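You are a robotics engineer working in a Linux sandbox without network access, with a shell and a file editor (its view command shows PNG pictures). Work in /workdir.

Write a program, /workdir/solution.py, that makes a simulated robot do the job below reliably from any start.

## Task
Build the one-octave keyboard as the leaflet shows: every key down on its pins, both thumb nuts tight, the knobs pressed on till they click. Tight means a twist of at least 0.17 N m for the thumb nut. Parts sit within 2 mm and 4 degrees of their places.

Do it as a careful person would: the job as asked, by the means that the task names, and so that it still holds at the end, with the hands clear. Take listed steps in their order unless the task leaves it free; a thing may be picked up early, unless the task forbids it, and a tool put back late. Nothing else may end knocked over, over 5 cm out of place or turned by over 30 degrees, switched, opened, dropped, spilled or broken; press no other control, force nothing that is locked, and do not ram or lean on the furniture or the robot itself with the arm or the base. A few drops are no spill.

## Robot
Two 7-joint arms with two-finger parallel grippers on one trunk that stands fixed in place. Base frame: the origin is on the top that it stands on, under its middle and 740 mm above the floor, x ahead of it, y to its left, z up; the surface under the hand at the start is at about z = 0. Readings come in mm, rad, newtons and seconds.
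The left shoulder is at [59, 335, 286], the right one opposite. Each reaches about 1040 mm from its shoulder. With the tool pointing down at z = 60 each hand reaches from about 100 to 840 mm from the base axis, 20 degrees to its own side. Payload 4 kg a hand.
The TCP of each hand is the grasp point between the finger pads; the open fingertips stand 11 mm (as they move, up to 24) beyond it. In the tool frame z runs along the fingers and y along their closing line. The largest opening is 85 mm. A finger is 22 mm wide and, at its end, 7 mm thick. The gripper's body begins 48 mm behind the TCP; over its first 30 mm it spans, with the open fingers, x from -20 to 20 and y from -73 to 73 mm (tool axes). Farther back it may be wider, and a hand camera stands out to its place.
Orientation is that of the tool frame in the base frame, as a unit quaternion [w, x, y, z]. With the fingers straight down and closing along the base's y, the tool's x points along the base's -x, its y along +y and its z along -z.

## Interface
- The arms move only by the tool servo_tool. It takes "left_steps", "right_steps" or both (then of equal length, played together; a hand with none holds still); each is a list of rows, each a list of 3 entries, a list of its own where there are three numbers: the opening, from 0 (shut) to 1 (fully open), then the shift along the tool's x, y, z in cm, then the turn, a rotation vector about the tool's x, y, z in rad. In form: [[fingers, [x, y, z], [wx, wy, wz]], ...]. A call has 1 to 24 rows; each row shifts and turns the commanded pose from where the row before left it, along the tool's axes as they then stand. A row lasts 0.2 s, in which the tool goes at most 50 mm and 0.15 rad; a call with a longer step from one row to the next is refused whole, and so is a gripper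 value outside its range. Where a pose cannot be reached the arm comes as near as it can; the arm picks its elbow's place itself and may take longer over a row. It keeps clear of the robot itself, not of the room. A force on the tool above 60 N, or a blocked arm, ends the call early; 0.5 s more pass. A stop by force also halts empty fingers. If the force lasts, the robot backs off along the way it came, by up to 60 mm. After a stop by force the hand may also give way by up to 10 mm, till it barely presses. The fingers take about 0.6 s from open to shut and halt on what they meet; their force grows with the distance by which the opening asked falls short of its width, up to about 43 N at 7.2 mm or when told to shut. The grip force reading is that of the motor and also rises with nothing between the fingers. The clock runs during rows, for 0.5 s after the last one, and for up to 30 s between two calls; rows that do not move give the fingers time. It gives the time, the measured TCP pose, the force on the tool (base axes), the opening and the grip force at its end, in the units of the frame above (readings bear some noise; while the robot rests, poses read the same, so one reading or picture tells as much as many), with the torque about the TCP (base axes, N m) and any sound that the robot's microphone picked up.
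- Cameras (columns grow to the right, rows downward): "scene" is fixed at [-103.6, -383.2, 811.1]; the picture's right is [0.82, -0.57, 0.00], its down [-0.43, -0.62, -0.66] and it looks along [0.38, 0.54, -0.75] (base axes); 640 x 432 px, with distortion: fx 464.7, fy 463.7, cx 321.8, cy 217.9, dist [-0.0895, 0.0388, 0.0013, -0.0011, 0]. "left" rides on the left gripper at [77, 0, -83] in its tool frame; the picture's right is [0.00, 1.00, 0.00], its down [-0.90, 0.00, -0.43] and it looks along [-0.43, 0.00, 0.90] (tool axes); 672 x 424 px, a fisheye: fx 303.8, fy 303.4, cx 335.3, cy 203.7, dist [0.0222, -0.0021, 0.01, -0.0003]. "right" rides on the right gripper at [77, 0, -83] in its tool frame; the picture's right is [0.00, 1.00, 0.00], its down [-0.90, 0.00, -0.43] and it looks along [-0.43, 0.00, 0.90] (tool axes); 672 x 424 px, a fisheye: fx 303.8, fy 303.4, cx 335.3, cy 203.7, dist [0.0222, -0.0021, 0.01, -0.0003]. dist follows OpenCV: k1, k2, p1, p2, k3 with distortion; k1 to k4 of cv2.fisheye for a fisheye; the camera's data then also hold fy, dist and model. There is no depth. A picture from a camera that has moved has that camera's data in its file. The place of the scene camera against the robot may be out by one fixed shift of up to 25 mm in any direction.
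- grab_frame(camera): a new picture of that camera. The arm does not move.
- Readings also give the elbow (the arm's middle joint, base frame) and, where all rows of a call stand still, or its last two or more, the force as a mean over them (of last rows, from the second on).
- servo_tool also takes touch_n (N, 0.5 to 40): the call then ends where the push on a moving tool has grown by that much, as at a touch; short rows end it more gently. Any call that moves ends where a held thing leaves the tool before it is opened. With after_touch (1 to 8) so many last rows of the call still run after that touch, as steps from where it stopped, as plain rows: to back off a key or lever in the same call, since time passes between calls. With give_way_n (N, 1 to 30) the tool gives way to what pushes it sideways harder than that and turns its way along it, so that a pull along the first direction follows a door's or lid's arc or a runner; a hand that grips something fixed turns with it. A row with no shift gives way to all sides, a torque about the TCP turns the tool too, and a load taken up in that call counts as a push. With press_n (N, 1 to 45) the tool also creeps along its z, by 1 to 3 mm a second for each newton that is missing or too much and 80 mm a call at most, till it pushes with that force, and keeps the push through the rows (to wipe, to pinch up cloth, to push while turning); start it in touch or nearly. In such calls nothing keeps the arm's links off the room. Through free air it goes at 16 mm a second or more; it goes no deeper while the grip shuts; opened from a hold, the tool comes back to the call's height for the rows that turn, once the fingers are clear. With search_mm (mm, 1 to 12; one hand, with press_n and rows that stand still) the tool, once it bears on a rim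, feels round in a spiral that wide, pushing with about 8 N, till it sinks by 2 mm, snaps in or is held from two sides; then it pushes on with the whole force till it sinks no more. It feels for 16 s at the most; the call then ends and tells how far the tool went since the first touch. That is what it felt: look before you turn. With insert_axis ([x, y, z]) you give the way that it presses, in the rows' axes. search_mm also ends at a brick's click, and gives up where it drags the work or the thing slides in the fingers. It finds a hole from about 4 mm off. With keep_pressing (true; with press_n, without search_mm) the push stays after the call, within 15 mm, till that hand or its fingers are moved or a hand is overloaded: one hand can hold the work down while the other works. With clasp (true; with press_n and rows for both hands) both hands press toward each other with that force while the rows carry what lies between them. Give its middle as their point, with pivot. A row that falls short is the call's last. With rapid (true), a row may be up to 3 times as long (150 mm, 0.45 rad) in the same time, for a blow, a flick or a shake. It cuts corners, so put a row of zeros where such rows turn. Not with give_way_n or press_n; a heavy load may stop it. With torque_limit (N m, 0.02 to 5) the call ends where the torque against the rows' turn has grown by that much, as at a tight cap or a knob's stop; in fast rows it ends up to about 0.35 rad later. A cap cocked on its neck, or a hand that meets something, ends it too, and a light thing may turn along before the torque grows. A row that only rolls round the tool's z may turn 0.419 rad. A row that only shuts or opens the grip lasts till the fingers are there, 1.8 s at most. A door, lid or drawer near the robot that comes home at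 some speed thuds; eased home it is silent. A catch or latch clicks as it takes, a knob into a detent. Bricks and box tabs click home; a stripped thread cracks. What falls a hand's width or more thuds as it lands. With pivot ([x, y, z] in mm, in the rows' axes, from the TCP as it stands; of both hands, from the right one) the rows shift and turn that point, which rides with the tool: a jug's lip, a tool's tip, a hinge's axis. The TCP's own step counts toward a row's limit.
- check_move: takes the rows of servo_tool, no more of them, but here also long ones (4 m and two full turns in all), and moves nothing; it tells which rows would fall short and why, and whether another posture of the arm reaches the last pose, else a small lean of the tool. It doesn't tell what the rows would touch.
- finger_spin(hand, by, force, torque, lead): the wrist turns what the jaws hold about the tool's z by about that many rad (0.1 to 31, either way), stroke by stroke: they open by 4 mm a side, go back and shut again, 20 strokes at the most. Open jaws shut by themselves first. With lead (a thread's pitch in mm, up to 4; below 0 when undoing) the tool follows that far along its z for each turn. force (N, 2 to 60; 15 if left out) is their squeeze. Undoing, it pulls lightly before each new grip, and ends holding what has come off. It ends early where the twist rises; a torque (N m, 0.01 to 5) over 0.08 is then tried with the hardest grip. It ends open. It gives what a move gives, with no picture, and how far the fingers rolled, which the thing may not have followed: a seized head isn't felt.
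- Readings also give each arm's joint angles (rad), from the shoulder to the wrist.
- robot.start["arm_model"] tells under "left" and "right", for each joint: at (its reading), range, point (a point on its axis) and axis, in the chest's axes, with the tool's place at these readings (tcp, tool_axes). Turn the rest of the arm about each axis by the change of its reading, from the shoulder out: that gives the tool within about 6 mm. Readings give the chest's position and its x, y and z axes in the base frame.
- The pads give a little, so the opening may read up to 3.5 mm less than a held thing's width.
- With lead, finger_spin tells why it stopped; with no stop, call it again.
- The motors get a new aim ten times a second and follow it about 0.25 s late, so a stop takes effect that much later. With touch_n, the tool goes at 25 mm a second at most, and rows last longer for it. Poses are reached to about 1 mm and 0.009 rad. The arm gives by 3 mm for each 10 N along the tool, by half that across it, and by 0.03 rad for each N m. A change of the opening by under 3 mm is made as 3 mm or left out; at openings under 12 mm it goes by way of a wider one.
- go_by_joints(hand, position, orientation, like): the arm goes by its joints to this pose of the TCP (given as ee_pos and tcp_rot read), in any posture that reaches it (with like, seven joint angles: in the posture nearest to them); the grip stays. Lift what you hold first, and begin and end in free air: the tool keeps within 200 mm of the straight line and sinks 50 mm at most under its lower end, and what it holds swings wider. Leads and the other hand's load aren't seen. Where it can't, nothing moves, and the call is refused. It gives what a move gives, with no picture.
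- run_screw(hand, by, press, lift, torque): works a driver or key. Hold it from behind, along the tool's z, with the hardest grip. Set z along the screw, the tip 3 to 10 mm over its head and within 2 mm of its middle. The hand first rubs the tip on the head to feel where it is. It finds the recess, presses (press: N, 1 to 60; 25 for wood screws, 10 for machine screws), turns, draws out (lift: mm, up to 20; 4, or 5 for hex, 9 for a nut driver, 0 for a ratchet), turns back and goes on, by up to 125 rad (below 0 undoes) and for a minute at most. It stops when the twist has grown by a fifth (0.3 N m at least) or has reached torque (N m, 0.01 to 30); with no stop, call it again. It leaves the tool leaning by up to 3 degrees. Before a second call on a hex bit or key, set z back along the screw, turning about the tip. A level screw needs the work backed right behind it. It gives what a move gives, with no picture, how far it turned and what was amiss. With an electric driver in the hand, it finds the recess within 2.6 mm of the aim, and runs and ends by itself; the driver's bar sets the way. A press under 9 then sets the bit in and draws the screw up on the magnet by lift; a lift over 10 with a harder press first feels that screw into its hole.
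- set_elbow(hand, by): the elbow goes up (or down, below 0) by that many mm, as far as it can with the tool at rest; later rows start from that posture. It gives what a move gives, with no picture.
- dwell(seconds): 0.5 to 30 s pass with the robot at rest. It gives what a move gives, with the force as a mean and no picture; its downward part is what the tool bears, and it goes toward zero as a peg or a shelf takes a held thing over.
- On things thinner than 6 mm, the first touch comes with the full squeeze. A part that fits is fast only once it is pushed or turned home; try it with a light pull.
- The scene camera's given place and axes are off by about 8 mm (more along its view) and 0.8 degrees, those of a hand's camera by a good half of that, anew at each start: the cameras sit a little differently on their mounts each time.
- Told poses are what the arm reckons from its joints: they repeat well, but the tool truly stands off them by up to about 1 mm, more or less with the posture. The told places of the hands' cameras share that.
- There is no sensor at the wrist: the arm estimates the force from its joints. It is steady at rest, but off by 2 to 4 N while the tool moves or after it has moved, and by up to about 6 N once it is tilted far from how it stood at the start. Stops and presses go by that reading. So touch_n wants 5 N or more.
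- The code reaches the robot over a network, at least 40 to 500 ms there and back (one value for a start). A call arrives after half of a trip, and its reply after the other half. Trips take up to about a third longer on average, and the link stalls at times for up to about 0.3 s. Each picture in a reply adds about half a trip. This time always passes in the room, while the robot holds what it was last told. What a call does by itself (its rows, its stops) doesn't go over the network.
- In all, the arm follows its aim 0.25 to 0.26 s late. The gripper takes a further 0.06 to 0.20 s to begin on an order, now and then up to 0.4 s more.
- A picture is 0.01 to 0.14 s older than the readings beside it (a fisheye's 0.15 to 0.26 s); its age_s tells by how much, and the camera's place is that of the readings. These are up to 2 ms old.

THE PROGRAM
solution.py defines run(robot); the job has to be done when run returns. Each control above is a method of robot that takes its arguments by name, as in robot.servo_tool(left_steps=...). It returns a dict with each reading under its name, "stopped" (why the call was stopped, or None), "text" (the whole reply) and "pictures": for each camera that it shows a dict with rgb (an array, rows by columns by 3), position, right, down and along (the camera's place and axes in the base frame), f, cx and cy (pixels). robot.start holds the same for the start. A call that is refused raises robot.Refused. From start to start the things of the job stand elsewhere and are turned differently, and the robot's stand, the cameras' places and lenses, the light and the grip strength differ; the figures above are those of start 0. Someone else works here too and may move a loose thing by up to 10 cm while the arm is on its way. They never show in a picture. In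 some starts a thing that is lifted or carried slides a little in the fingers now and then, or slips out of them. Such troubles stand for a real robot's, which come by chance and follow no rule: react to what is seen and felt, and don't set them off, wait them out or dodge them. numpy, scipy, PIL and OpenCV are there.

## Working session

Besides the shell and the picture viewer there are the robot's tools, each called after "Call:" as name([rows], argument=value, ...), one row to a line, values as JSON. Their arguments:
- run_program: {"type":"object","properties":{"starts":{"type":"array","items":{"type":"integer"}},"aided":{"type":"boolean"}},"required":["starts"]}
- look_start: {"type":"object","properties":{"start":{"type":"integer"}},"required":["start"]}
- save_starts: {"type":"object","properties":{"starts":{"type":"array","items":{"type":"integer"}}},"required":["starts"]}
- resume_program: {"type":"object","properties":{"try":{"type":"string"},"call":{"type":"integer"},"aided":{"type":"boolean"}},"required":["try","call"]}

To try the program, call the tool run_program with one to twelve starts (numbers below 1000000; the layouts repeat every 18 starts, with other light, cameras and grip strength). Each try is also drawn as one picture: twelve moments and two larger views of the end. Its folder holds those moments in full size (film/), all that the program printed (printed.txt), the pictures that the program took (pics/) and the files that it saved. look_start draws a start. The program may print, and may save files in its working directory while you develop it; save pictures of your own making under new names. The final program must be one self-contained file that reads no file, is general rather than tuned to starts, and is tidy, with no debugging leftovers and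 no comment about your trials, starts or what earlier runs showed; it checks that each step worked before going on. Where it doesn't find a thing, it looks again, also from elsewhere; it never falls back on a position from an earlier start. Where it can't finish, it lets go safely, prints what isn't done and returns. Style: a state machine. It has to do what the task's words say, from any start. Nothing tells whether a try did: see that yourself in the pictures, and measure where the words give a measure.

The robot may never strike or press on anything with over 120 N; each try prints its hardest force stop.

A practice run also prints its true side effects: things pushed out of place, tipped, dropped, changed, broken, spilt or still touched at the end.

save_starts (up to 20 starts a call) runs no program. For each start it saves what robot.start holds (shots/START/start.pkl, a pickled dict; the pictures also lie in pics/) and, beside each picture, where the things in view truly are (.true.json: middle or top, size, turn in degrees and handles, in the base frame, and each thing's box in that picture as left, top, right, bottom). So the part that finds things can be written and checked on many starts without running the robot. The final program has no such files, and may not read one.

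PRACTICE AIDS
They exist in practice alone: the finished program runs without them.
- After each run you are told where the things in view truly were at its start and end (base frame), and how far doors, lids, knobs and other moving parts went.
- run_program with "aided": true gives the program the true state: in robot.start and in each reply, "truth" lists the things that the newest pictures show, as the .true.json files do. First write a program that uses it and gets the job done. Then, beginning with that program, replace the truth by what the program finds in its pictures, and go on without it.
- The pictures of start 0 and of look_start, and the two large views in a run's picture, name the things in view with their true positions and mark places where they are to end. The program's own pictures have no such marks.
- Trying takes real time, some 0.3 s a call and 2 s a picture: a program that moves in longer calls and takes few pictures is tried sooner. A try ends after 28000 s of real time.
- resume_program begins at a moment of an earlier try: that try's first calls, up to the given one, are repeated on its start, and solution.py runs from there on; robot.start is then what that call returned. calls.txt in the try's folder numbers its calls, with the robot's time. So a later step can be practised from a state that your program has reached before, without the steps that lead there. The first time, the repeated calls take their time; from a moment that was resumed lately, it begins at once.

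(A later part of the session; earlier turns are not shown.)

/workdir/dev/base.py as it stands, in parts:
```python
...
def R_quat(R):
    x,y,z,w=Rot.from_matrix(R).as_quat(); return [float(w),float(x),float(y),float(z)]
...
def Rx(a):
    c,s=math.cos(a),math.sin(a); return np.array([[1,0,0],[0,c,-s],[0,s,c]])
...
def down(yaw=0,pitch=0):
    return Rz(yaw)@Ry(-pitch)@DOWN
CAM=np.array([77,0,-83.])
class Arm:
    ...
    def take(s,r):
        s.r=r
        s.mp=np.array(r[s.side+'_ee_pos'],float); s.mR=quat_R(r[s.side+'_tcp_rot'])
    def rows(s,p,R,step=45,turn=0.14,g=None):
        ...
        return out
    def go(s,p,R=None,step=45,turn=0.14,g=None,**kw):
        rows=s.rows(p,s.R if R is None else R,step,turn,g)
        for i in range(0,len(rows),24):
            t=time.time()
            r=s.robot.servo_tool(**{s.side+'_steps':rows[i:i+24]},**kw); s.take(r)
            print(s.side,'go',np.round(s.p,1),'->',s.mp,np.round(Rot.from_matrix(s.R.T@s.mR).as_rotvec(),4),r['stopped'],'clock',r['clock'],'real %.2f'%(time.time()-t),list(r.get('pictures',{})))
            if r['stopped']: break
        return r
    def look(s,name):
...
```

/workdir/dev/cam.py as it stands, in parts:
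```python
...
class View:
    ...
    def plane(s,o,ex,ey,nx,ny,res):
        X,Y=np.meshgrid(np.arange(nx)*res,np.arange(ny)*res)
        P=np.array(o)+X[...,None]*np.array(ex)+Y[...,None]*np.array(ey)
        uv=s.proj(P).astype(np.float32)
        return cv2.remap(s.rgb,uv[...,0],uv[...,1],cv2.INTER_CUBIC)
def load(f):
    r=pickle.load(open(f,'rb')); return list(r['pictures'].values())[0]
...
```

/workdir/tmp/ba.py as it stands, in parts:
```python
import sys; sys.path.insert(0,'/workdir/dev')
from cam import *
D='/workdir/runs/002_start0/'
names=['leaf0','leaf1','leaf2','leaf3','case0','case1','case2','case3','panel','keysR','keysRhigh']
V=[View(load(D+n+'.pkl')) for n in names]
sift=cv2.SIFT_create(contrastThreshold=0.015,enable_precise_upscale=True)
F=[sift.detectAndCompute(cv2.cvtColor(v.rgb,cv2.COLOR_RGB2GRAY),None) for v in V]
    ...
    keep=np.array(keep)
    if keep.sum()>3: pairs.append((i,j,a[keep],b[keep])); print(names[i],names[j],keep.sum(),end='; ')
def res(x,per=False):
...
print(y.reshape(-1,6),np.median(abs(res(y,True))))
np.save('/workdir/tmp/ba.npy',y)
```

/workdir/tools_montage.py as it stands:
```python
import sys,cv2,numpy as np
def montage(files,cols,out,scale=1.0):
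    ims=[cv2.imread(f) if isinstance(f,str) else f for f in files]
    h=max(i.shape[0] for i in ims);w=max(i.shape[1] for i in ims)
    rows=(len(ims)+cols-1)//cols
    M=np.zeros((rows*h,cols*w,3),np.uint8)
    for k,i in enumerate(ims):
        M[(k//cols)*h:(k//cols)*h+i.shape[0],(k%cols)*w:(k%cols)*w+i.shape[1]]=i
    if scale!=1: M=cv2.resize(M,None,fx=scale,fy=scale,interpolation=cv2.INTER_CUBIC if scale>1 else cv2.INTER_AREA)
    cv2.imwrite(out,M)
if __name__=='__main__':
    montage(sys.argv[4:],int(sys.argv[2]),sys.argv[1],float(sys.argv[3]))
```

```bash
cd /workdir; python3 - <<'E'
s=open('dev/base.py').read()
s=s.replace("""        rows=s.rows(p,s.R if R is None else R,step,turn,g)
""","""        rows=s.rows(p,s.R if R is None else R,step,turn,g)+[[s.g,[0,0,0],[0,0,0]]]*still
""").replace("g=None,**kw):","g=None,still=0,**kw):")
s=s.replace("""list(r.get('pictures',{})))
            if r['stopped']: break""","""'F',r[s.side+'_contact_force'],'T',r[s.side+'_wrist_torque'],'gap',r[s.side+'_finger_gap'],r[s.side+'_grip_force'],extra(r))
            if r['stopped']:
                s.p=s.mp.copy(); s.R=s.mR.copy(); break""")
s+='''
    def dwell(s,t=0.5):
        r=s.robot.dwell(seconds=t); s.take(r)
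        print('   dwell',np.round(s.mp-s.p,1),np.round(Rot.from_matrix(s.R.T@s.mR).as_rotvec(),4),'F',r[s.side+'_contact_force'],'gap',r[s.side+'_finger_gap'],extra(r))
    def joints(s,p,R):
        r=s.robot.go_by_joints(hand=s.side,position=[float(v) for v in p],orientation=R_quat(R)); s.take(r); s.p=np.array(p,float); s.R=R
        print('joints',s.p,s.mp,r['stopped'],r[s.side+'_joint angles'],r['clock'],extra(r))
    def cam(s,c,yaw,pitch,**kw):
        Rm=down(yaw,pitch); return s.go(np.array(c)-Rm@CAM,Rm,**kw)
def extra(r):
    return [l for l in r['text'].split('\\n') if not l.startswith(('left_','right_','chest','clock','truth'))]
'''
open('dev/base.py','w').write(s)
E
cat > dev/survey2.py <<'E'
def run(robot):
    L=Arm(robot,'left');R=Arm(robot,'right')
    L.go([350,380,330])
    R.go([200,-20,150]); R.dwell(); R.dwell(); R.dwell()
    R.go([190,-20,60],still=2); R.dwell(); R.dwell()
    for k in range(4): R.go(R.p+[0.3,0.3,0.3])
    for k in range(4): R.go(R.p-[0.3,0.3,0.3])
    for k in range(4): R.go(R.p,R.R@Rot.from_rotvec([.003,.003,.003]).as_matrix())
    for k in range(4): R.go(R.p,R.R@Rot.from_rotvec([-.003,-.003,-.003]).as_matrix())
    R.go([190,-20,40],down())
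    for g in (1,0.4,0.26,0.13,0):
        R.go([190,-20,32],down(),g=g,still=4)
        R.look('fing%d'%(g*100))
        R.go([190,-20,2],step=3,touch_n=5); R.dwell()
    R.go([190,-20,150],down(),g=1)
    k=dict(still=2)
    R.cam([290,80,170],0,0,**k); R.look('c0')
    R.cam([330,30,165],0,0,**k); R.look('c1')
    R.cam([330,130,165],0,0,**k); R.look('c2')
    R.cam([200,80,150],0,0,**k); R.look('c3')
    R.cam([150,80,100],0,0.6,**k); R.look('c4')
    R.cam([200,0,200],0,0,**k)
    R.cam([330,-80,190],1.57,0,**k); R.look('c5')
    R.cam([410,-130,105],1.57,0.65,**k); R.look('c6')
    R.cam([490,-150,95],1.57,0.75,**k); R.look('c7')
    R.cam([290,-130,105],1.57,0.65,**k); R.look('c8')
    R.cam([330,-80,220],1.57,0,**k)
    R.cam([330,80,220],1.57,-0.4,**k); R.look('c9')
    R.cam([450,80,200],3.14,0,**k); R.look('c10')
    R.cam([380,80,170],3.14,-0.1,**k); R.look('c11')
    R.cam([330,80,300],3.14,-0.4,**k); R.look('c12')
    R.cam([330,80,300],1.57,-0.4,**k); R.look('c13')
    R.cam([330,80,300],0,-0.4,**k); R.look('c14')
    R.go([313,-132,100],down(math.radians(-5)),g=0.42,**k); R.look('k0')
    R.go([313,-132,31],**k); R.look('k1')
    R.go(R.p,g=0); R.look('k2')
    R.go([313,-132,100],**k); R.look('k3')
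    R.go([420,-100,330],down())
    R.joints([420,-60,330],np.array([[0,0,1],[1,0,0],[0,1,0.]]).T)
    Rm=Rx(-0.44)@np.array([[0,0,1],[-1,0,0],[0,-1,0.]]).T
    L.joints(np.array([420,120,330])-Rm@CAM,Rm); L.dwell(); L.look('u0')
    L.go(L.p+[0,-15,-40],**k); L.look('u1')
    L.go(L.p+[30,0,0],**k); L.look('u2')
    L.go(L.p+[-30,0,80],**k); L.look('u3')
E
cat dev/base.py dev/survey2.py > solution.py
```

```text
(no output)
```

Call:
run_program(starts=[0], aided=true)

```text
start 0: the program crashed; ended at 100 s after 89 calls; force stops 0; side effects: none; picture: runs/003_start0/film.png
truly, at the start (base frame, mm): keyboard case middle [330.0, 80.0, 30.0], turned -90.0 degrees; white piano key middle [313.0, -132.0, 8.0], turned -95.0 degrees; white piano key middle [148.0, 150.0, 8.0], turned 83.0 degrees; white piano key middle [252.0, 407.0, 8.0], turned -103.0 degrees; white piano key middle [340.0, -255.0, 8.0], turned -88.0 degrees; white piano key middle [191.0, -133.0, 8.0], turned 8.0 degrees; white piano key middle [268.0, 335.0, 8.0], turned -95.0 degrees; white piano key middle [337.0, -195.0, 8.0], turned -87.0 degrees; white piano key middle [197.0, 259.0, 8.0], turned -117.0 degrees; black piano key middle [539.0, 406.0, 14.0], turned 96.0 degrees; black piano key middle [347.0, 256.0, 14.0], turned -118.0 degrees; black piano key middle [473.0, 219.0, 14.0], turned -109.0 degrees; black piano key middle [451.0, 325.0, 14.0], turned -102.0 degrees; black piano key middle [397.0, 460.0, 14.0], turned -166.0 degrees; top panel middle [468.0, 55.0, 16.0], turned -94.0 degrees; thumb nut middle [436.0, -260.0, 7.0], turned 3.0 degrees
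truly, at the end (base frame, mm): keyboard case middle [330.0, 80.0, 30.0], turned -90.0 degrees; white piano key middle [313.0, -132.0, 8.0], turned -95.0 degrees; white piano key middle [148.0, 150.0, 8.0], turned 83.0 degrees; white piano key middle [252.0, 407.0, 8.0], turned -103.0 degrees; white piano key middle [340.0, -255.0, 8.0], turned -88.0 degrees; white piano key middle [191.0, -134.0, 8.0], turned 8.0 degrees; white piano key middle [268.0, 335.0, 8.0], turned -95.0 degrees; white piano key middle [337.0, -195.0, 8.0], turned -87.0 degrees; white piano key middle [197.0, 259.0, 8.0], turned -117.0 degrees; black piano key middle [539.0, 406.0, 14.0], turned 96.0 degrees; black piano key middle [347.0, 256.0, 14.0], turned -118.0 degrees; black piano key middle [473.0, 219.0, 14.0], turned -109.0 degrees; black piano key middle [451.0, 325.0, 14.0], turned -102.0 degrees; black piano key middle [397.0, 460.0, 14.0], turned -166.0 degrees; top panel middle [468.0, 55.0, 16.0], turned -94.0 degrees; thumb nut middle [436.0, -260.0, 7.0], turned 3.0 degrees
-0.08, 0.01] gap 36.0 1.9 ["right hand out of reach, approached as far as the arm can: row 6 (row 6: the arm would meet the robot's body; short by 31.0 mm and 0.052 rad)", "right joints allow a turn about the tool's z of: [4.189, -4.014]"]
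look k0 real 2.11
right go [ 313. -132.   31.] -> [93.5 59.9 22.7] [0.0181 0.0207 1.3149] None clock 87.8 real 1.92 F [8.8, -6.6, 39.8] T [-0.26, -0.84, -0.2] gap 34.8 9.4 ["right hand out of reach, approached as far as the arm can: row 1 (row 1: the arm would meet the robot's body; short by 19.0 mm and 0.0 rad)", "right joints allow a turn about the tool's z of: [2.269, 0.0]"]
look k1 real 1.61
right go [ 313. -132.   31.] -> [104.1  62.2  23.9] [-0.0018  0.0087  1.3178] stopped in row 1 (right hand): the held thing left the tool; the commanded pose is now the measured one clock 89.4 real 1.97 F [2.0, -0.3, 0.4] T [-0.04, 0.38, -0.2] gap 0.0 33.2 ["right joints allow a turn about the tool's z of: [4.189, -4.014]", 'stopped in row 1 (right hand): the held thing left the tool; the commanded pose is now the measured one']
look k2 real 1.66
right go [ 313. -132.  100.] -> [ 312.7 -132.7   98.5] [0.0056 0.0005 0.    ] None clock 92.0 real 2.78 F [1.4, 0.9, -0.7] T [-0.09, 0.18, 0.06] gap 0.0 34.0 ["right joints allow a turn about the tool's z of: [5.411, -3.316]"]
look k3 real 2.56
right go [ 420. -100.  330.] -> [ 421.1 -101.3  328.5] [ 0.     0.004 -0.002] None clock 94.9 real 4.05 F [-0.2, -0.4, -0.5] T [0.09, -0.16, -0.1] gap 0.0 33.6 ["right joints allow a turn about the tool's z of: [5.585, -1.396]"]
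joints [420. -60. 330.] [419.7 -59.8 329.8] None [-0.88, 1.208, -1.328, 2.115, -0.906, 0.565, 2.358] 100.3 []
Traceback (most recent call last):
  File "solution.py", line 104, in run
    L.joints(np.array([420,120,330])-Rm@CAM,Rm); L.dwell(); L.look('u0')
    ~~~~~~~~^^^^^^^^^^^^^^^^^^^^^^^^^^^^^^^^^^^
  File "solution.py", line 58, in joints
    r=s.robot.go_by_joints(hand=s.side,position=[float(v) for v in p],orientation=R_quat(R)); s.take(r); s.p=np.array(p,float); s.R=R
Refused: it found no way there; nothing moved
```

```bash
cd /workdir; grep -v '^look' runs/003_start0/printed.txt | head -75| sed -e 's/"right joints allow a turn about the tool.s z of://' -e 's/right go //' -e 's/ T \[[^]]*\]//' | cut -c1-330
```

```text
left go [350. 380. 330.] -> [349.5 380.3 330.6] [ 0.002 -0.002 -0.002] None clock 2.6 real 3.07 F [-0.5, 0.0, -0.7] gap 85.2 0.0 ["left joints allow a turn about the tool's z of: [1.047, -6.283]"]
[200. -20. 150.] -> [199.2 -20.3 149.6] [ 0.002 -0.002 -0.   ] None clock 4.9 real 2.22 F [0.5, 1.5, 0.2] gap 85.2 0.1 [ [5.934, -2.443]"]
   dwell [-0.3 -0.2 -0.1] [0. 0. 0.] F [-0.1, 1.3, 0.3] gap 85.2 []
   dwell [-0.3 -0.2 -0.2] [0. 0. 0.] F [0.0, 1.3, 0.3] gap 85.2 []
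   dwell [-0.3 -0.2 -0.1] [0. 0. 0.] F [-0.1, 1.4, 0.3] gap 85.2 []
[190. -20.  60.] -> [189.5 -20.4  59.7] [ 0.     0.    -0.002] None clock 9.8 real 1.66 F [-0.6, 0.9, 0.5] gap 85.2 0.0 [ [5.934, -2.269]"]
   dwell [-0.4 -0.3 -0.2] [0. 0. 0.] F [-0.7, 0.9, 0.5] gap 85.2 []
   dwell [-0.4 -0.3 -0.2] [0. 0. 0.] F [-0.6, 0.9, 0.5] gap 85.2 []
[190.3 -19.7  60.3] -> [190.3 -19.4  59.7] [0. 0. 0.] None clock 12.8 real 1.54 F [0.2, -0.4, 1.1] gap 85.2 0.0 [ [5.934, -2.269]"]
[190.6 -19.4  60.6] -> [190.  -19.8  59.8] [0. 0. 0.] None clock 13.6 real 0.98 F [0.6, 0.3, 1.0] gap 85.2 0.0 [ [5.934, -2.269]"]
[190.9 -19.1  60.9] -> [190.7 -18.9  59.8] [0. 0. 0.] None clock 14.3 real 1.06 F [0.2, 1.2, 1.6] gap 85.2 0.1 [ [5.934, -2.269]"]
[191.2 -18.8  61.2] -> [190.7 -19.1  60.7] [0. 0. 0.] None clock 15.1 real 0.87 F [0.3, 0.4, 0.7] gap 85.2 0.2 [ [5.934, -2.269]"]
[190.9 -19.1  60.9] -> [190.6 -19.1  60.7] [0. 0. 0.] None clock 15.9 real 0.86 F [0.3, 0.4, 0.7] gap 85.2 0.1 [ [5.934, -2.269]"]
[190.6 -19.4  60.6] -> [190.4 -19.6  59.7] [ 0.     0.    -0.002] None clock 16.7 real 0.90 F [-0.7, -0.7, 0.0] gap 85.2 0.1 [ [5.934, -2.269]"]
[190.3 -19.7  60.3] -> [190.4 -19.6  60.2] [0. 0. 0.] None clock 17.5 real 0.87 F [0.1, 0.3, 0.1] gap 85.2 0.1 [ [5.934, -2.269]"]
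[190. -20.  60.] -> [189.7 -20.6  59.2] [0. 0. 0.] None clock 18.3 real 1.54 F [1.4, 0.5, -0.4] gap 85.2 0.1 [ [5.934, -2.269]"]
[190. -20.  60.] -> [189.8 -20.5  59.3] [-0.003 -0.003 -0.003] None clock 19.1 real 1.03 F [1.4, 0.6, -0.5] gap 85.2 0.1 [ [5.934, -2.269]"]
[190. -20.  60.] -> [190.  -20.4  59.4] [-0.    -0.     0.002] None clock 19.9 real 0.83 F [1.5, 0.5, 0.5] gap 85.2 0.1 [ [5.934, -2.269]"]
[190. -20.  60.] -> [190.  -20.3  59.6] [-0.003 -0.005 -0.001] None clock 20.7 real 0.81 F [1.5, 0.4, 0.5] gap 85.2 0.1 [ [5.934, -2.269]"]
[190. -20.  60.] -> [190.1 -20.1  59.7] [ 0.002  -0.0041 -0.004 ] None clock 21.5 real 0.84 F [1.2, 0.8, 0.4] gap 85.2 0.1 [ [5.934, -2.269]"]
[190. -20.  60.] -> [190.  -20.3  59.6] [ 0.005 -0.001 -0.001] None clock 22.3 real 0.73 F [1.2, 0.8, 0.5] gap 85.2 0.2 [ [5.934, -2.269]"]
[190. -20.  60.] -> [189.9 -20.6  59.5] [ 0.002 -0.002  0.   ] None clock 23.1 real 0.62 F [0.9, 1.1, 0.2] gap 85.2 0.1 [ [5.934, -2.269]"]
[190. -20.  60.] -> [190.1 -20.3  59.7] [ 0.003  0.001 -0.003] None clock 23.9 real 1.38 F [1.0, 1.3, -0.1] gap 85.2 0.0 [ [5.934, -2.269]"]
[190. -20.  60.] -> [189.8 -20.5  59.5] [-0.    -0.    -0.002] None clock 24.6 real 0.73 F [0.6, 1.8, 0.2] gap 85.2 0.2 [ [5.934, -2.269]"]
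[190. -20.  40.] -> [189.4 -20.5  39.2] [0.    0.    0.002] None clock 25.4 real 0.90 F [0.5, 1.3, -0.6] gap 85.2 0.2 [ [5.76, -2.269]"]
[190. -20.  32.] -> [190.  -20.5  31.6] [-0.002 -0.002  0.002] None clock 27.0 real 1.10 F [0.9, 0.5, 0.8] gap 85.2 0.0 [ [5.76, -2.269]"]
[190. -20.   2.] -> [190.  -19.8  21. ] [0.002 0.    0.002] stopped in row 5 (right hand): the force on the tool changed by as much as was asked; the commanded pose now lies on the row's line, as far along as the tool got clock 28.8 real 2.56 F [0.7, 0.7, 1.4] gap 85.2 0.9 [ [5.934, -2.269]", "stopped in row 5 (right hand): the 
   dwell [-0.1  0.   0.1] [-0.002 -0.002  0.   ] F [0.9, 0.8, 1.0] gap 85.2 []
[190. -20.  32.] -> [190.3 -20.4  31.4] [ 0.    -0.002  0.002] None clock 31.5 real 1.57 F [0.1, 0.6, -0.1] gap 34.0 0.0 [ [5.934, -2.269]"]
[190. -20.   2.] -> [189.9 -20.6  23. ] [ 0.    -0.002  0.002] stopped in row 5 (right hand): the force on the tool changed by as much as was asked; the commanded pose now lies on the row's line, as far along as the tool got clock 33.2 real 1.25 F [0.8, 1.0, 0.3] gap 34.0 0.0 [ [5.934, -2.269]", "stopped in row 5 (right hand): t
   dwell [0.  0.1 0. ] [0. 0. 0.] F [0.6, 1.0, 0.0] gap 34.0 []
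[190. -20.  32.] -> [190.2 -19.9  32.1] [-0.002 -0.002 -0.008] None clock 35.9 real 2.27 F [0.1, 0.8, 0.1] gap 22.1 0.0 [ [5.934, -2.269]"]
[190. -20.   2.] -> [189.7 -19.9  24.1] [ 0.     0.    -0.008] stopped in row 5 (right hand): the force on the tool changed by as much as was asked; the commanded pose now lies on the row's line, as far along as the tool got clock 37.6 real 1.80 F [1.0, 0.4, 0.4] gap 22.1 0.0 [ [5.934, -2.269]", "stopped in row 5 (right hand): t
   dwell [0.2 0.  0. ] [-0.002 -0.002 -0.   ] F [1.1, 0.3, 0.0] gap 22.1 []
[190. -20.  32.] -> [190.1 -20.1  31.6] [-0.002 -0.002  0.   ] None clock 40.3 real 1.50 F [0.2, 0.7, 0.4] gap 11.2 0.1 [ [5.934, -2.269]"]
[190. -20.   2.] -> [189.7 -19.6  24. ] [ 0.    -0.002  0.   ] stopped in row 4 (right hand): the force on the tool changed by as much as was asked; the commanded pose now lies on the row's line, as far along as the tool got clock 41.9 real 1.75 F [0.5, 1.9, 1.7] gap 11.2 0.0 [ [5.934, -2.269]", "stopped in row 4 (right hand): t
   dwell [0.1 0.  0. ] [-0.002 -0.     0.   ] F [0.8, 1.6, 1.5] gap 11.2 []
[190. -20.  32.] -> [190.7 -20.4  32.2] [-0.002 -0.002  0.   ] None clock 44.6 real 1.64 F [0.6, 1.6, -0.1] gap 0.0 33.5 [ [5.934, -2.269]"]
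[190. -20.   2.] -> [190.  -20.8  23.6] [0. 0. 0.] stopped in row 5 (right hand): the force on the tool changed by as much as was asked; the commanded pose now lies on the row's line, as far along as the tool got clock 46.3 real 2.05 F [0.2, 1.3, 1.3] gap 0.0 33.6 [ [5.934, -2.269]", "stopped in row 5 (right hand): the force on 
   dwell [0.2 0.1 0. ] [ 0.    -0.002  0.   ] F [0.4, 1.4, 0.8] gap 0.0 []
[190. -20. 150.] -> [191.3 -19.6 150.3] [-0.008  0.002  0.002] None clock 48.5 real 1.57 F [1.1, 0.4, -0.9] gap 85.2 0.1 [ [5.934, -2.443]"]
[367.  80.  87.] -> [368.1  79.7  86.1] [-0.004  0.006  0.002] None clock 50.5 real 2.66 F [1.9, 0.3, 0.3] gap 85.2 0.1 [ [6.109, -1.571]"]
[407.  30.  82.] -> [408.2  30.1  81.6] [-0.004  0.004  0.002] None clock 52.1 real 1.62 F [0.5, 1.8, -0.7] gap 85.2 0.0 [ [6.283, -1.571]"]
[407. 130.  82.] -> [407.9 129.9  81.4] [-0.004  0.004  0.002] None clock 53.8 real 2.41 F [2.8, -0.3, -0.4] gap 85.2 0.1 [ [5.934, -1.396]"]
[277.  80.  67.] -> [278.4  80.   66.7] [-0.004  0.004  0.002] None clock 55.8 real 2.90 F [1.0, 0.8, -0.1] gap 85.2 0.0 [ [6.109, -1.92]"]
[260.4  80.   75. ] -> [261.2  80.   74.5] [0.0012 0.0014 0.0038] None clock 57.9 real 2.10 F [0.1, 0.9, 1.7] gap 85.2 0.0 [ [2.967, -2.443]"]
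[277.   0. 117.] -> [278.4  -0.3 116.7] [-0.002  0.     0.004] None clock 60.1 real 3.09 F [0.6, 1.8, 0.3] gap 85.2 0.1 [ [6.283, -2.094]"]
[330.1  -3.  107. ] -> [331.2  -3.1 106.8] [-0.0057 -0.0028  0.002 ] None clock 63.5 real 3.75 F [-0.1, 1.4, 0.6] gap 85.2 0.0 [ [6.283, -0.349]"]
[410.1 -18.5  85.5] -> [411.4 -18.3  85.2] [-0.004  -0.0007  0.0065] None clock 65.8 real 3.32 F [-0.3, 1.2, -0.2] gap 85.2 0.0 [ [6.283, 0.0]"]
[490.1 -37.1  86.8] -> [419.7 -21.1  84.7] [0.0073 0.0904 0.0115] None clock 67.6 real 2.67 F [1.1, 2.2, -0.7] gap 85.2 0.1 ['right hand out of reach, approached as far as the arm can: row 1 (row 1: joint 7 at its end (1 is at the shoulder); short by 32.0 mm and 0.035 rad)',  [6.109, 0.0]"]
[290.1 -18.5  85.5] -> [220.3   0.   82.3] [0.0068 0.0897 0.0163] None clock 69.8 real 2.38 F [1.9, 0.4, -1.3] gap 85.2 0.1 [ [5.236, -1.92]"]
[330.1  -3.  137. ] -> [260.   19.3 132. ] [-0.0056  0.0905  0.0148] None clock 71.9 real 3.07 F [1.1, 0.4, -0.4] gap 85.2 0.0 [ [6.283, -0.524]"]
[330.  118.6 113.6] -> [262.4 138.7  97.7] [-0.0105  0.0872  0.0173] None clock 73.8 real 2.83 F [2.0, 0.2, 1.6] gap 85.2 0.0 [ [6.283, -0.175]"]
[373.   80.1 117. ] -> [269.  131.2  98.7] [-0.3351  0.3118  1.2796] None clock 75.3 real 2.30 F [1.8, 2.3, 1.3] gap 85.2 0.1 ['right hand out of reach, approached as far as the arm can: row 3 (row 3: joint 6, 7 at its end (1 is at the shoulder); short by 4.0 mm and 0.122 rad)',  [6.283, 0.0]"]
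[311.7  80.1  79.7] -> [265.5 136.1  89. ] [-0.3999  0.2377  1.2601] None clock 76.3 real 0.91 F [0.6, 0.4, 1.9] gap 85.2 0.1 ['right hand out of reach, approached as far as the arm can: row 1 (row 1: joint 6, 7 at its end (1 is at the shoulder); short by 24.0 mm and 0.035 rad)',  [6.283, 0.0]"]
[291.4  80.1 193.6] -> [264.4 136.5  90.2] [-0.5821 -0.0065  1.1828] None clock 77.2 real 1.03 F [0.4, 0.3, 2.1] gap 85.2 0.0 ['right hand out of reach, approached as far as the arm can: row 1 (row 1: joint 6, 7 at its end (1 is at the shoulder); short by 37.0 mm and 0.087 rad)',  [6.283, 0.0]"]
[330.  118.6 193.6] -> [311.3 108.6  89.7] [-0.5243  0.0772  1.2146] None clock 80.8 real 4.73 F [1.6, 1.6, 0.7] gap 85.2 0.1 [ [5.934, -1.396]"]
[368.6  80.  193.6] -> [284.   61.5  93.7] [-0.4413  0.0154  1.2454] None clock 84.3 real 4.00 F [0.6, 1.9, -1.5] gap 85.2 0.0 [ [4.887, -3.316]"]
[ 313. -132.  100.] -> [90.4 59.1 23.8] [0.0428 0.0433 1.309 ] None clock 86.3 real 2.67 F [4.1, -0.7, 5.3] gap 36.0 1.9 ["right hand out of reach, approached as far as the arm can: row 6 (row 6: the arm would meet the robot's body; short by 31.0 mm and 0.052 rad)",  [4.189, -4.014]"]
[ 313. -132.   31.] -> [93.5 59.9 22.7] [0.0181 0.0207 1.3149] None clock 87.8 real 1.92 F [8.8, -6.6, 39.8] gap 34.8 9.4 ["right hand out of reach, approached as far as the arm can: row 1 (row 1: the arm would meet the robot's body; short by 19.0 mm and 0.0 rad)",  [2.269, 0.0]"]
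[ 313. -132.   31.] -> [104.1  62.2  23.9] [-0.0018  0.0087  1.3178] stopped in row 1 (right hand): the held thing left the tool; the commanded pose is now the measured one clock 89.4 real 1.97 F [2.0, -0.3, 0.4] gap 0.0 33.2 [ [4.189, -4.014]", 'stopped in row 1 (right hand): the held thing left the tool; the commanded pose is 
[ 313. -132.  100.] -> [ 312.7 -132.7   98.5] [0.0056 0.0005 0.    ] None clock 92.0 real 2.78 F [1.4, 0.9, -0.7] gap 0.0 34.0 [ [5.411, -3.316]"]
[ 420. -100.  330.] -> [ 421.1 -101.3  328.5] [ 0.     0.004 -0.002] None clock 94.9 real 4.05 F [-0.2, -0.4, -0.5] gap 0.0 33.6 [ [5.585, -1.396]"]
joints [420. -60. 330.] [419.7 -59.8 329.8] None [-0.88, 1.208, -1.328, 2.115, -0.906, 0.565, 2.358] 100.3 []
Traceback (most recent call last):
  File "solution.py", line 104, in run
    L.joints(np.array([420,120,330])-Rm@CAM,Rm); L.dwell(); L.look('u0')
    ~~~~~~~~^^^^^^^^^^^^^^^^^^^^^^^^^^^^^^^^^^^
  File "solution.py", line 58, in joints
    r=s.robot.go_by_joints(hand=s.side,position=[float(v) for v in p],orientation=R_quat(R)); s.take(r); s.p=np.array(p,float); s.R=R
```

```bash
cd /workdir/runs/003_start0; python3 - <<'E'
import cv2,sys
sys.path.insert(0,'/workdir')
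from tools_montage import montage
montage([cv2.imread(f'{i}.png')[::-1,::-1] for i in ['c4','c6','c8','c1','fing26','fing0']],2,'/workdir/tmp/a.png',1.4)
E
```

```text
(no output)
```

View /workdir/tmp/a.png

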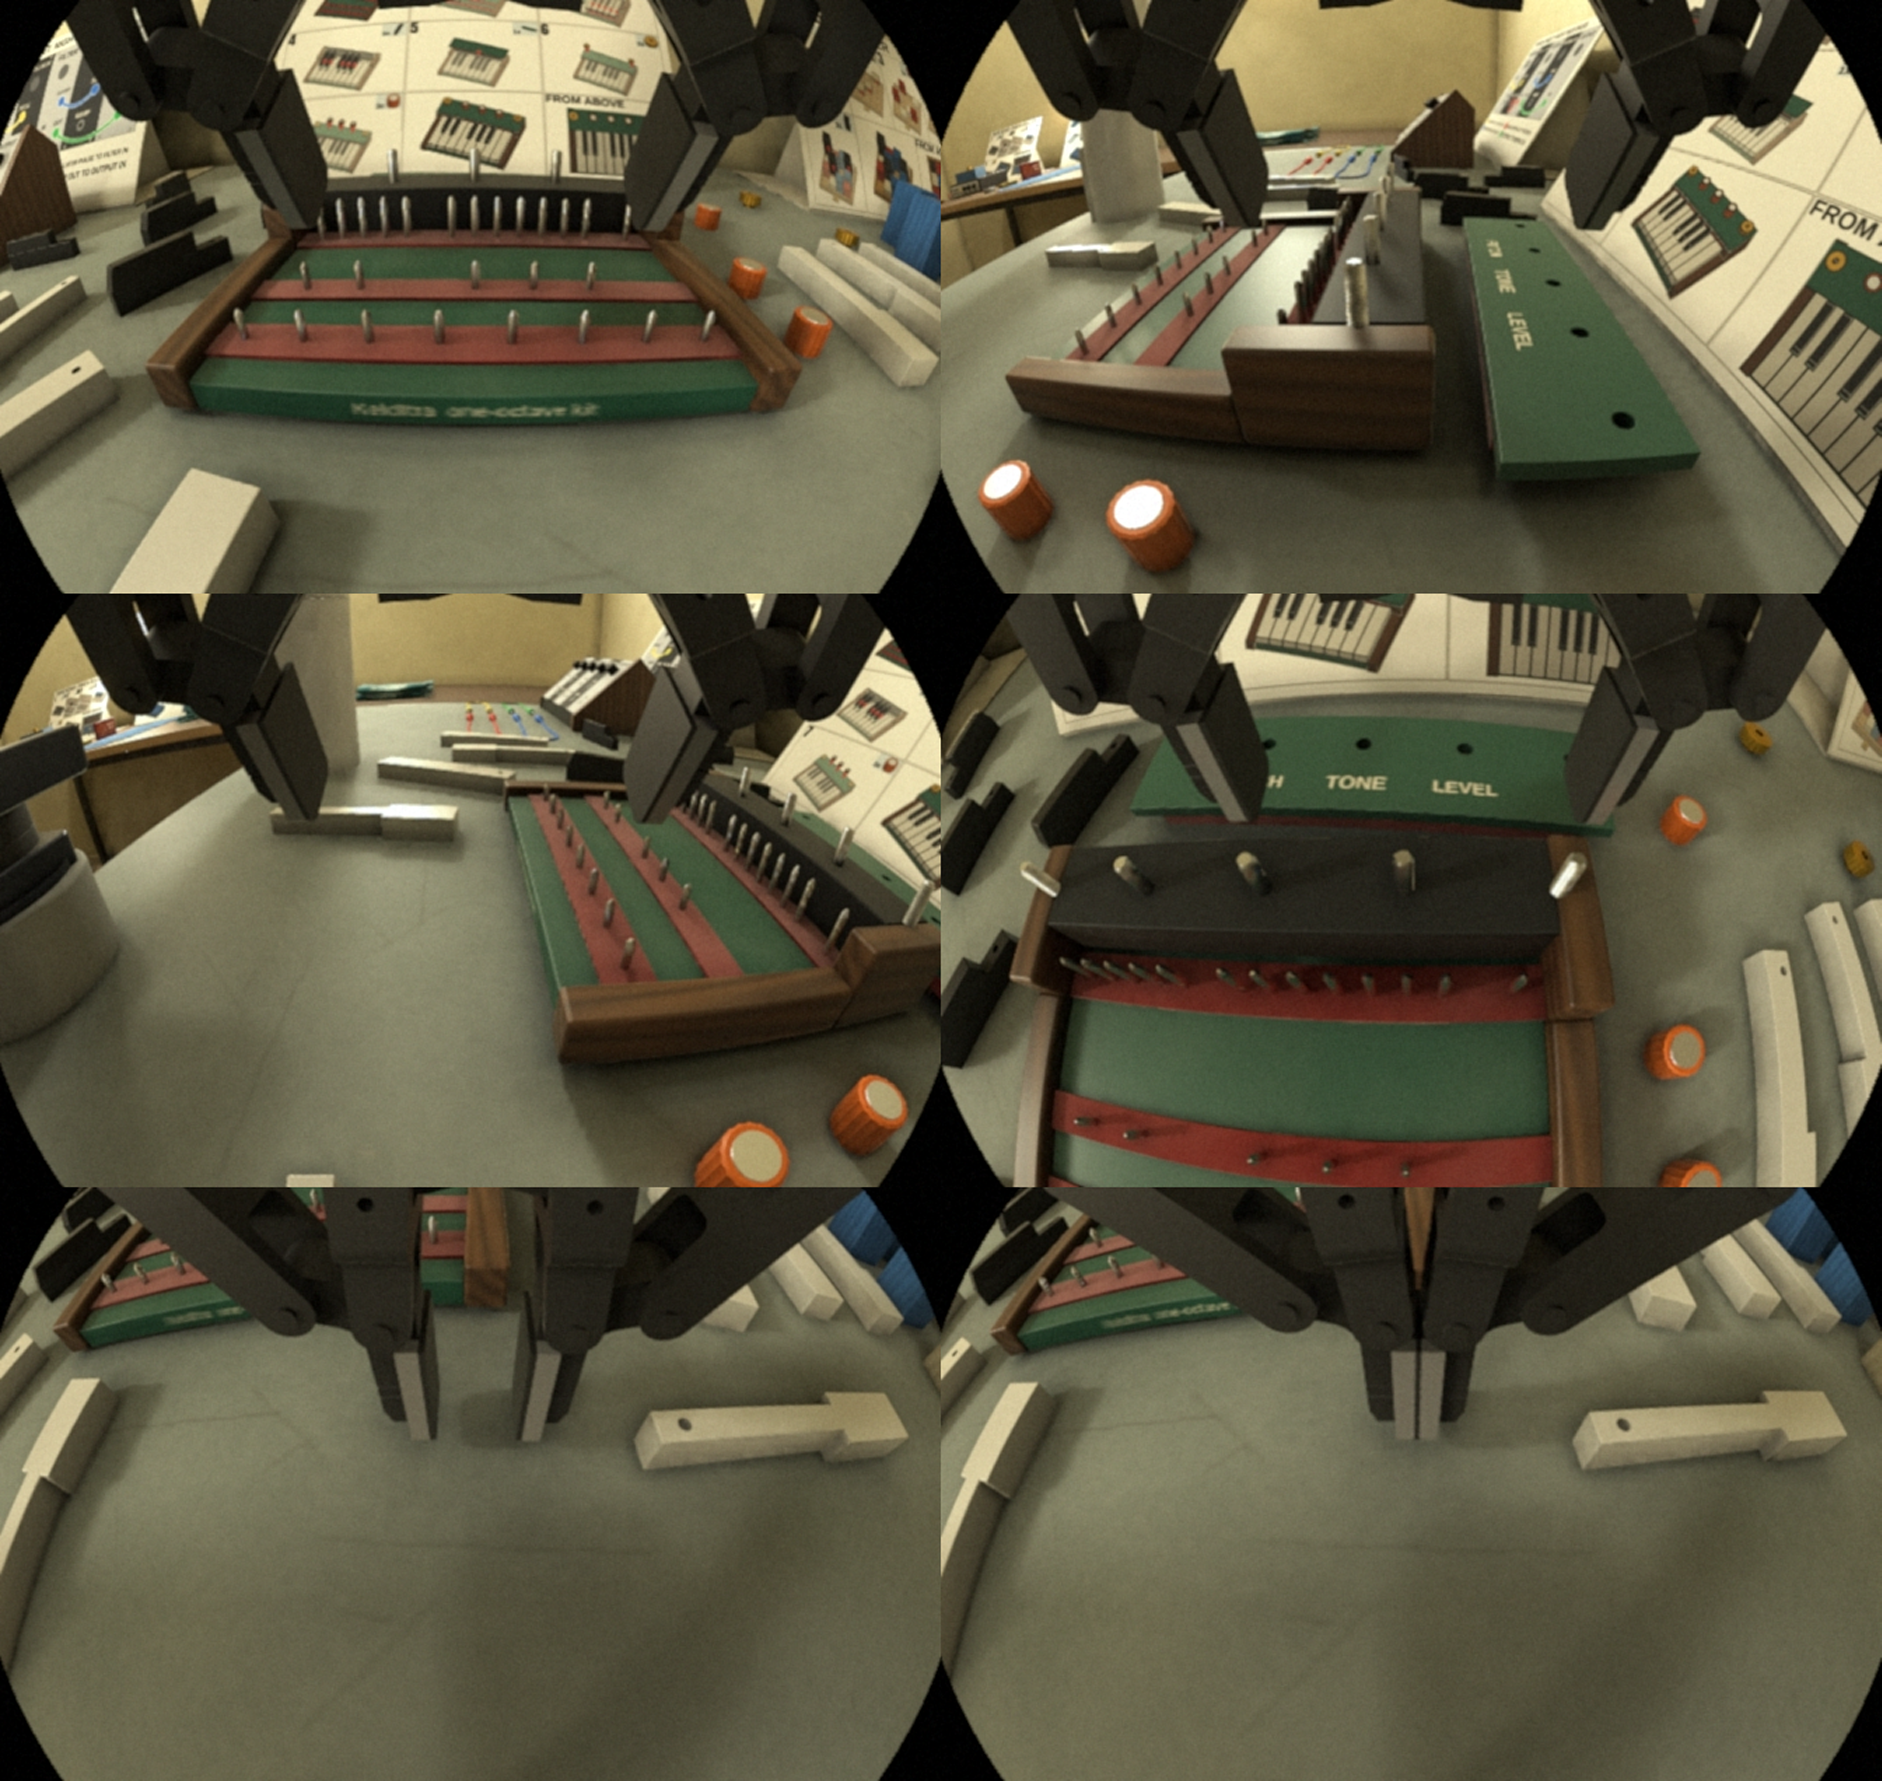

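```bash
cd /workdir; python3 - <<'E'
s=open('tmp/ba.py').read()
s=s.replace("002_start0","003_start0").replace("names=['leaf0','leaf1','leaf2','leaf3','case0','case1','case2','case3','panel','keysR','keysRhigh']","names=['c%d'%i for i in range(15)]").replace("print(names[i],names[j],keep.sum(),end='; ')","").replace("cv2.SIFT_create(contrastThreshold=0.015","cv2.SIFT_create(contrastThreshold=0.01").replace("0.75*b","0.85*b")
open('tmp/ba.py','w').write(s)
E
python3 tmp/ba.py
cat > tmp/o.py <<'E'
import sys; sys.path.insert(0,'/workdir/dev'); sys.path.insert(0,'/workdir')
from cam import *
from tools_montage import montage
y=np.load('/workdir/tmp/ba.npy').reshape(-1,6)
V=[View(load('/workdir/runs/003_start0/c%d.pkl'%i),y[0]+y[i+1]) for i in range(15)]
def grid(im,x0,y0,sx,sy,res,step=10):
    im=np.ascontiguousarray((255*(im[:,:,::-1]/255.)**0.7).astype(np.uint8))
    for i in range(0,im.shape[1],int(step/res)):
        cv2.line(im,(i,0),(i,8),(0,255,255)); cv2.putText(im,'%d'%(x0+sx*i*res),(i+1,18),0,0.33,(0,255,255))
    for i in range(0,im.shape[0],int(step/res)):
        cv2.line(im,(0,i),(8,i),(0,255,255)); cv2.putText(im,'%d'%(y0+sy*i*res),(9,i+4),0,0.33,(0,255,255))
    return im
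if __name__=='__main__':
  ims=[grid(V[0].plane([430,200,12],[0,-1,0],[-1,0,0],960,800,.25),-120,100,1,-1,.25), grid(V[9].plane([430,200,12],[0,-1,0],[-1,0,0],960,800,.25),-120,100,1,-1,.25),
     grid(V[6].plane([230,-31,70],[1,0,0],[0,0,-1],960,320,.25),-100,70,1,-1,.25),grid(V[4].plane([244,200,70],[0,-1,0],[0,0,-1],960,320,.25),-120,70,1,-1,.25)]
  montage(ims,2,'/workdir/tmp/a.png'); cv2.imwrite('/workdir/tmp/a.png',cv2.imread('/workdir/tmp/a.png')[:1120])
E
python3 tmp/o.py
```

```text
5545 1.1873237935252414
[ 9.85126375e-01  4.59915543e-01  5.14110224e+00  6.14754355e-03
  1.75018956e-03 -6.06979276e-03] 0.5487941594115027
[[ 0.7696  0.0425  6.5904  0.0063  0.0029 -0.0076]
 [ 0.0154  0.1892 -0.0303  0.0014 -0.0006  0.0004]
 [ 0.0326 -0.187   0.3859 -0.0009  0.0003  0.0005]
 [ 0.254  -0.4761  0.2289 -0.001  -0.0005 -0.0007]
 [ 0.0471 -0.013  -0.0045  0.0005 -0.0002  0.0022]
 [-0.7382  0.7885 -0.851   0.0018  0.0012 -0.0024]
 [-0.4813 -0.3774  0.7116 -0.0018  0.0011 -0.0002]
 [ 0.2644  0.1296  0.9078 -0.0004 -0.0002 -0.0016]
 [-0.0952  0.0321  0.7922  0.0006  0.0007 -0.0015]
 [ 0.1857 -0.3897 -0.3298  0.0009 -0.0004 -0.0017]
 [ 0.1191  0.529  -0.0739  0.0005 -0.0001  0.0005]
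 [-0.0823 -0.5782 -0.3401  0.0004 -0.0009  0.0002]
 [-0.222   0.131  -0.5628 -0.0016  0.0004  0.001 ]
 [ 0.1426  0.3817 -0.0232  0.0001 -0.0002  0.0005]
 [-0.4224 -0.8146 -0.     -0.006   0.0024 -0.0004]
 [ 0.4766  0.5017 -0.0877 -0.0004 -0.0023  0.0009]] 0.43314333595018645
```

View /workdir/tmp/a.png

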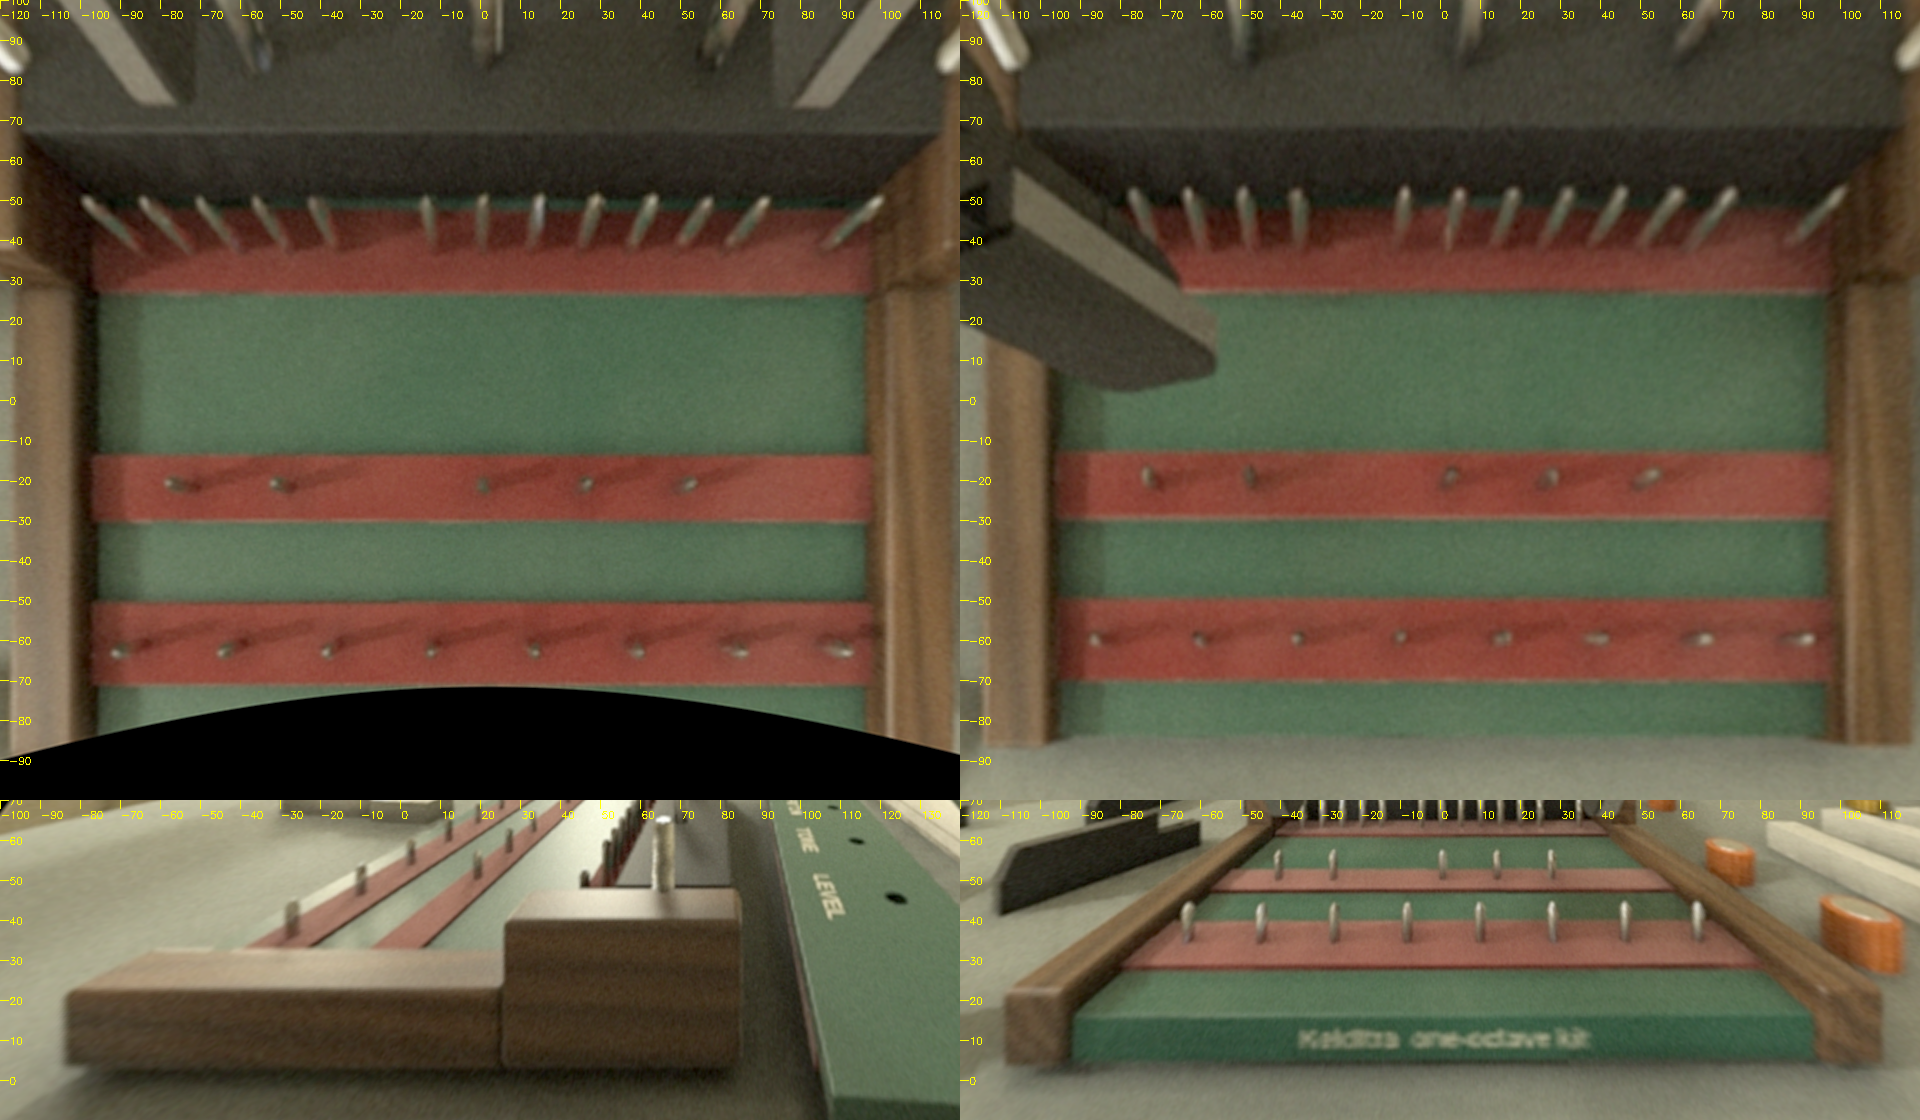

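```bash
cd /workdir; python3 - <<'E'
import pickle
r=pickle.load(open('runs/003_start0/c0.pkl','rb'))
print({k:(v if k not in('pictures','truth') else '...') for k,v in r.items()})
E
sed -i '/^for i in range(0,15,2)/d' tmp/t.py; python3 tmp/t.py
```

```text
{'stopped': None, 'text': 'taken', 'taken': '', 'truth': '...', 'pictures': '...'}
left [ 76.4006   0.2472 -83.2   ] [-0.0014  0.0002 -0.0013] [303.8 303.4] [335.3 203.7] [ 0.0222 -0.0021  0.01   -0.0003] 0.242
right [ 77.299   -0.5546 -82.4   ] [-0.0011  0.     -0.0009] [303.8 303.4] [335.3 203.7] [ 0.0222 -0.0021  0.01   -0.0003] 0.207
left [ 76.3996  -0.2528 -83.4   ] [-0.0003 -0.0019 -0.0002] [303.8 303.4] [335.3 203.7] [ 0.0222 -0.0021  0.01   -0.0003] 0.224
right [ 77.7994  -0.3556 -82.4   ] [-0.0013 -0.0013 -0.001 ] [303.8 303.4] [335.3 203.7] [ 0.0222 -0.0021  0.01   -0.0003] 0.223
left [ 77.6      0.0336 -83.2002] [ 0.0004 -0.0027  0.0011] [303.8 303.4] [335.3 203.7] [ 0.0222 -0.0021  0.01   -0.0003] 0.177
right [ 76.3351  -0.1528 -82.4528] [ 0.0012 -0.0013 -0.0006] [303.8 303.4] [335.3 203.7] [ 0.0222 -0.0021  0.01   -0.0003] 0.2
left [ 76.999  -0.554 -83.3  ] [-0.0005 -0.0029 -0.0013] [303.8 303.4] [335.3 203.7] [ 0.0222 -0.0021  0.01   -0.0003] 0.225
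right [ 76.935    0.565  -82.5531] [ 0.0009 -0.0012 -0.0003] [303.8 303.4] [335.3 203.7] [ 0.0222 -0.0021  0.01   -0.0003] 0.183
left [ 76.7668   0.6332 -83.3481] [-0.0011 -0.0015  0.0005] [303.8 303.4] [335.3 203.7] [ 0.0222 -0.0021  0.01   -0.0003] 0.232
right [ 76.9334  -0.4429 -82.6548] [ 0.0009 -0.0006 -0.0012] [303.8 303.4] [335.3 203.7] [ 0.0222 -0.0021  0.01   -0.0003] 0.182
left [ 76.2995  -0.485  -83.099 ] [-0.0012 -0.0005 -0.0006] [303.8 303.4] [335.3 203.7] [ 0.0222 -0.0021  0.01   -0.0003] 0.247
right [ 78.1005   0.079  -82.4005] [-0.0014 -0.0009 -0.0002] [303.8 303.4] [335.3 203.7] [ 0.0222 -0.0021  0.01   -0.0003] 0.162
```

```bash
cd /workdir; cat > tmp/t.py <<'E'
import sys,re; sys.path.insert(0,'/workdir/dev')
from cam import *
from base import *
np.set_printoptions(precision=4,suppress=True,linewidth=150)
L=open('runs/003_start0/printed.txt').read().split('\n')
for i,l in enumerate(L):
    if l.startswith('look'):
        n=l.split()[1]; m=re.search(r'-> \[([^\]]*)\]',L[i-1]); p=np.array(m.group(1).split(),float)
        v=View(load('runs/003_start0/%s.pkl'%n)); R=v.R0@np.array([[0,1,0],[-.9032,0,-.4292],[-.4292,0,.9032]])
        print(n,R.T@(v.p0-p))
E
python3 tmp/t.py
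```

```text
fing100 [ 77.1918  -0.1946 -82.7001]
fing40 [ 77.1732  -0.4367 -82.6176]
fing26 [ 77.0756  -0.1449 -82.2215]
fing13 [ 77.2806  -0.353  -82.811 ]
fing0 [ 77.1996  -0.3447 -82.4935]
c0 [ 76.9389  -0.1808 -82.4847]
c1 [ 77.1203  -0.385  -82.5025]
c2 [ 77.2178  -0.227  -82.7043]
c3 [ 76.938   -0.521  -82.3865]
c4 [ 77.0463  -0.0677 -82.9267]
c5 [ 77.1638   0.6512 -82.9108]
c6 [ 77.2393   0.6421 -83.1907]
c7 [ 77.3855   0.0547 -83.2503]
c8 [ 77.3876   0.4286 -83.0129]
c9 [ 76.9584   0.1595 -82.6705]
c10 [ 76.7206   0.6573 -82.7763]
c11 [ 76.5002   0.5868 -82.0332]
c12 [ 76.7472   0.3281 -82.7343]
c13 [ 76.8478  -0.4466 -82.6714]
c14 [ 76.4053  -0.3047 -82.6272]
k0 [ 76.5604  -0.3159 -82.8138]
k1 [ 76.5176  -0.4278 -82.4609]
k2 [ 76.3645  -0.3552 -82.4931]
k3 [ 76.643   -0.206  -82.4733]
```

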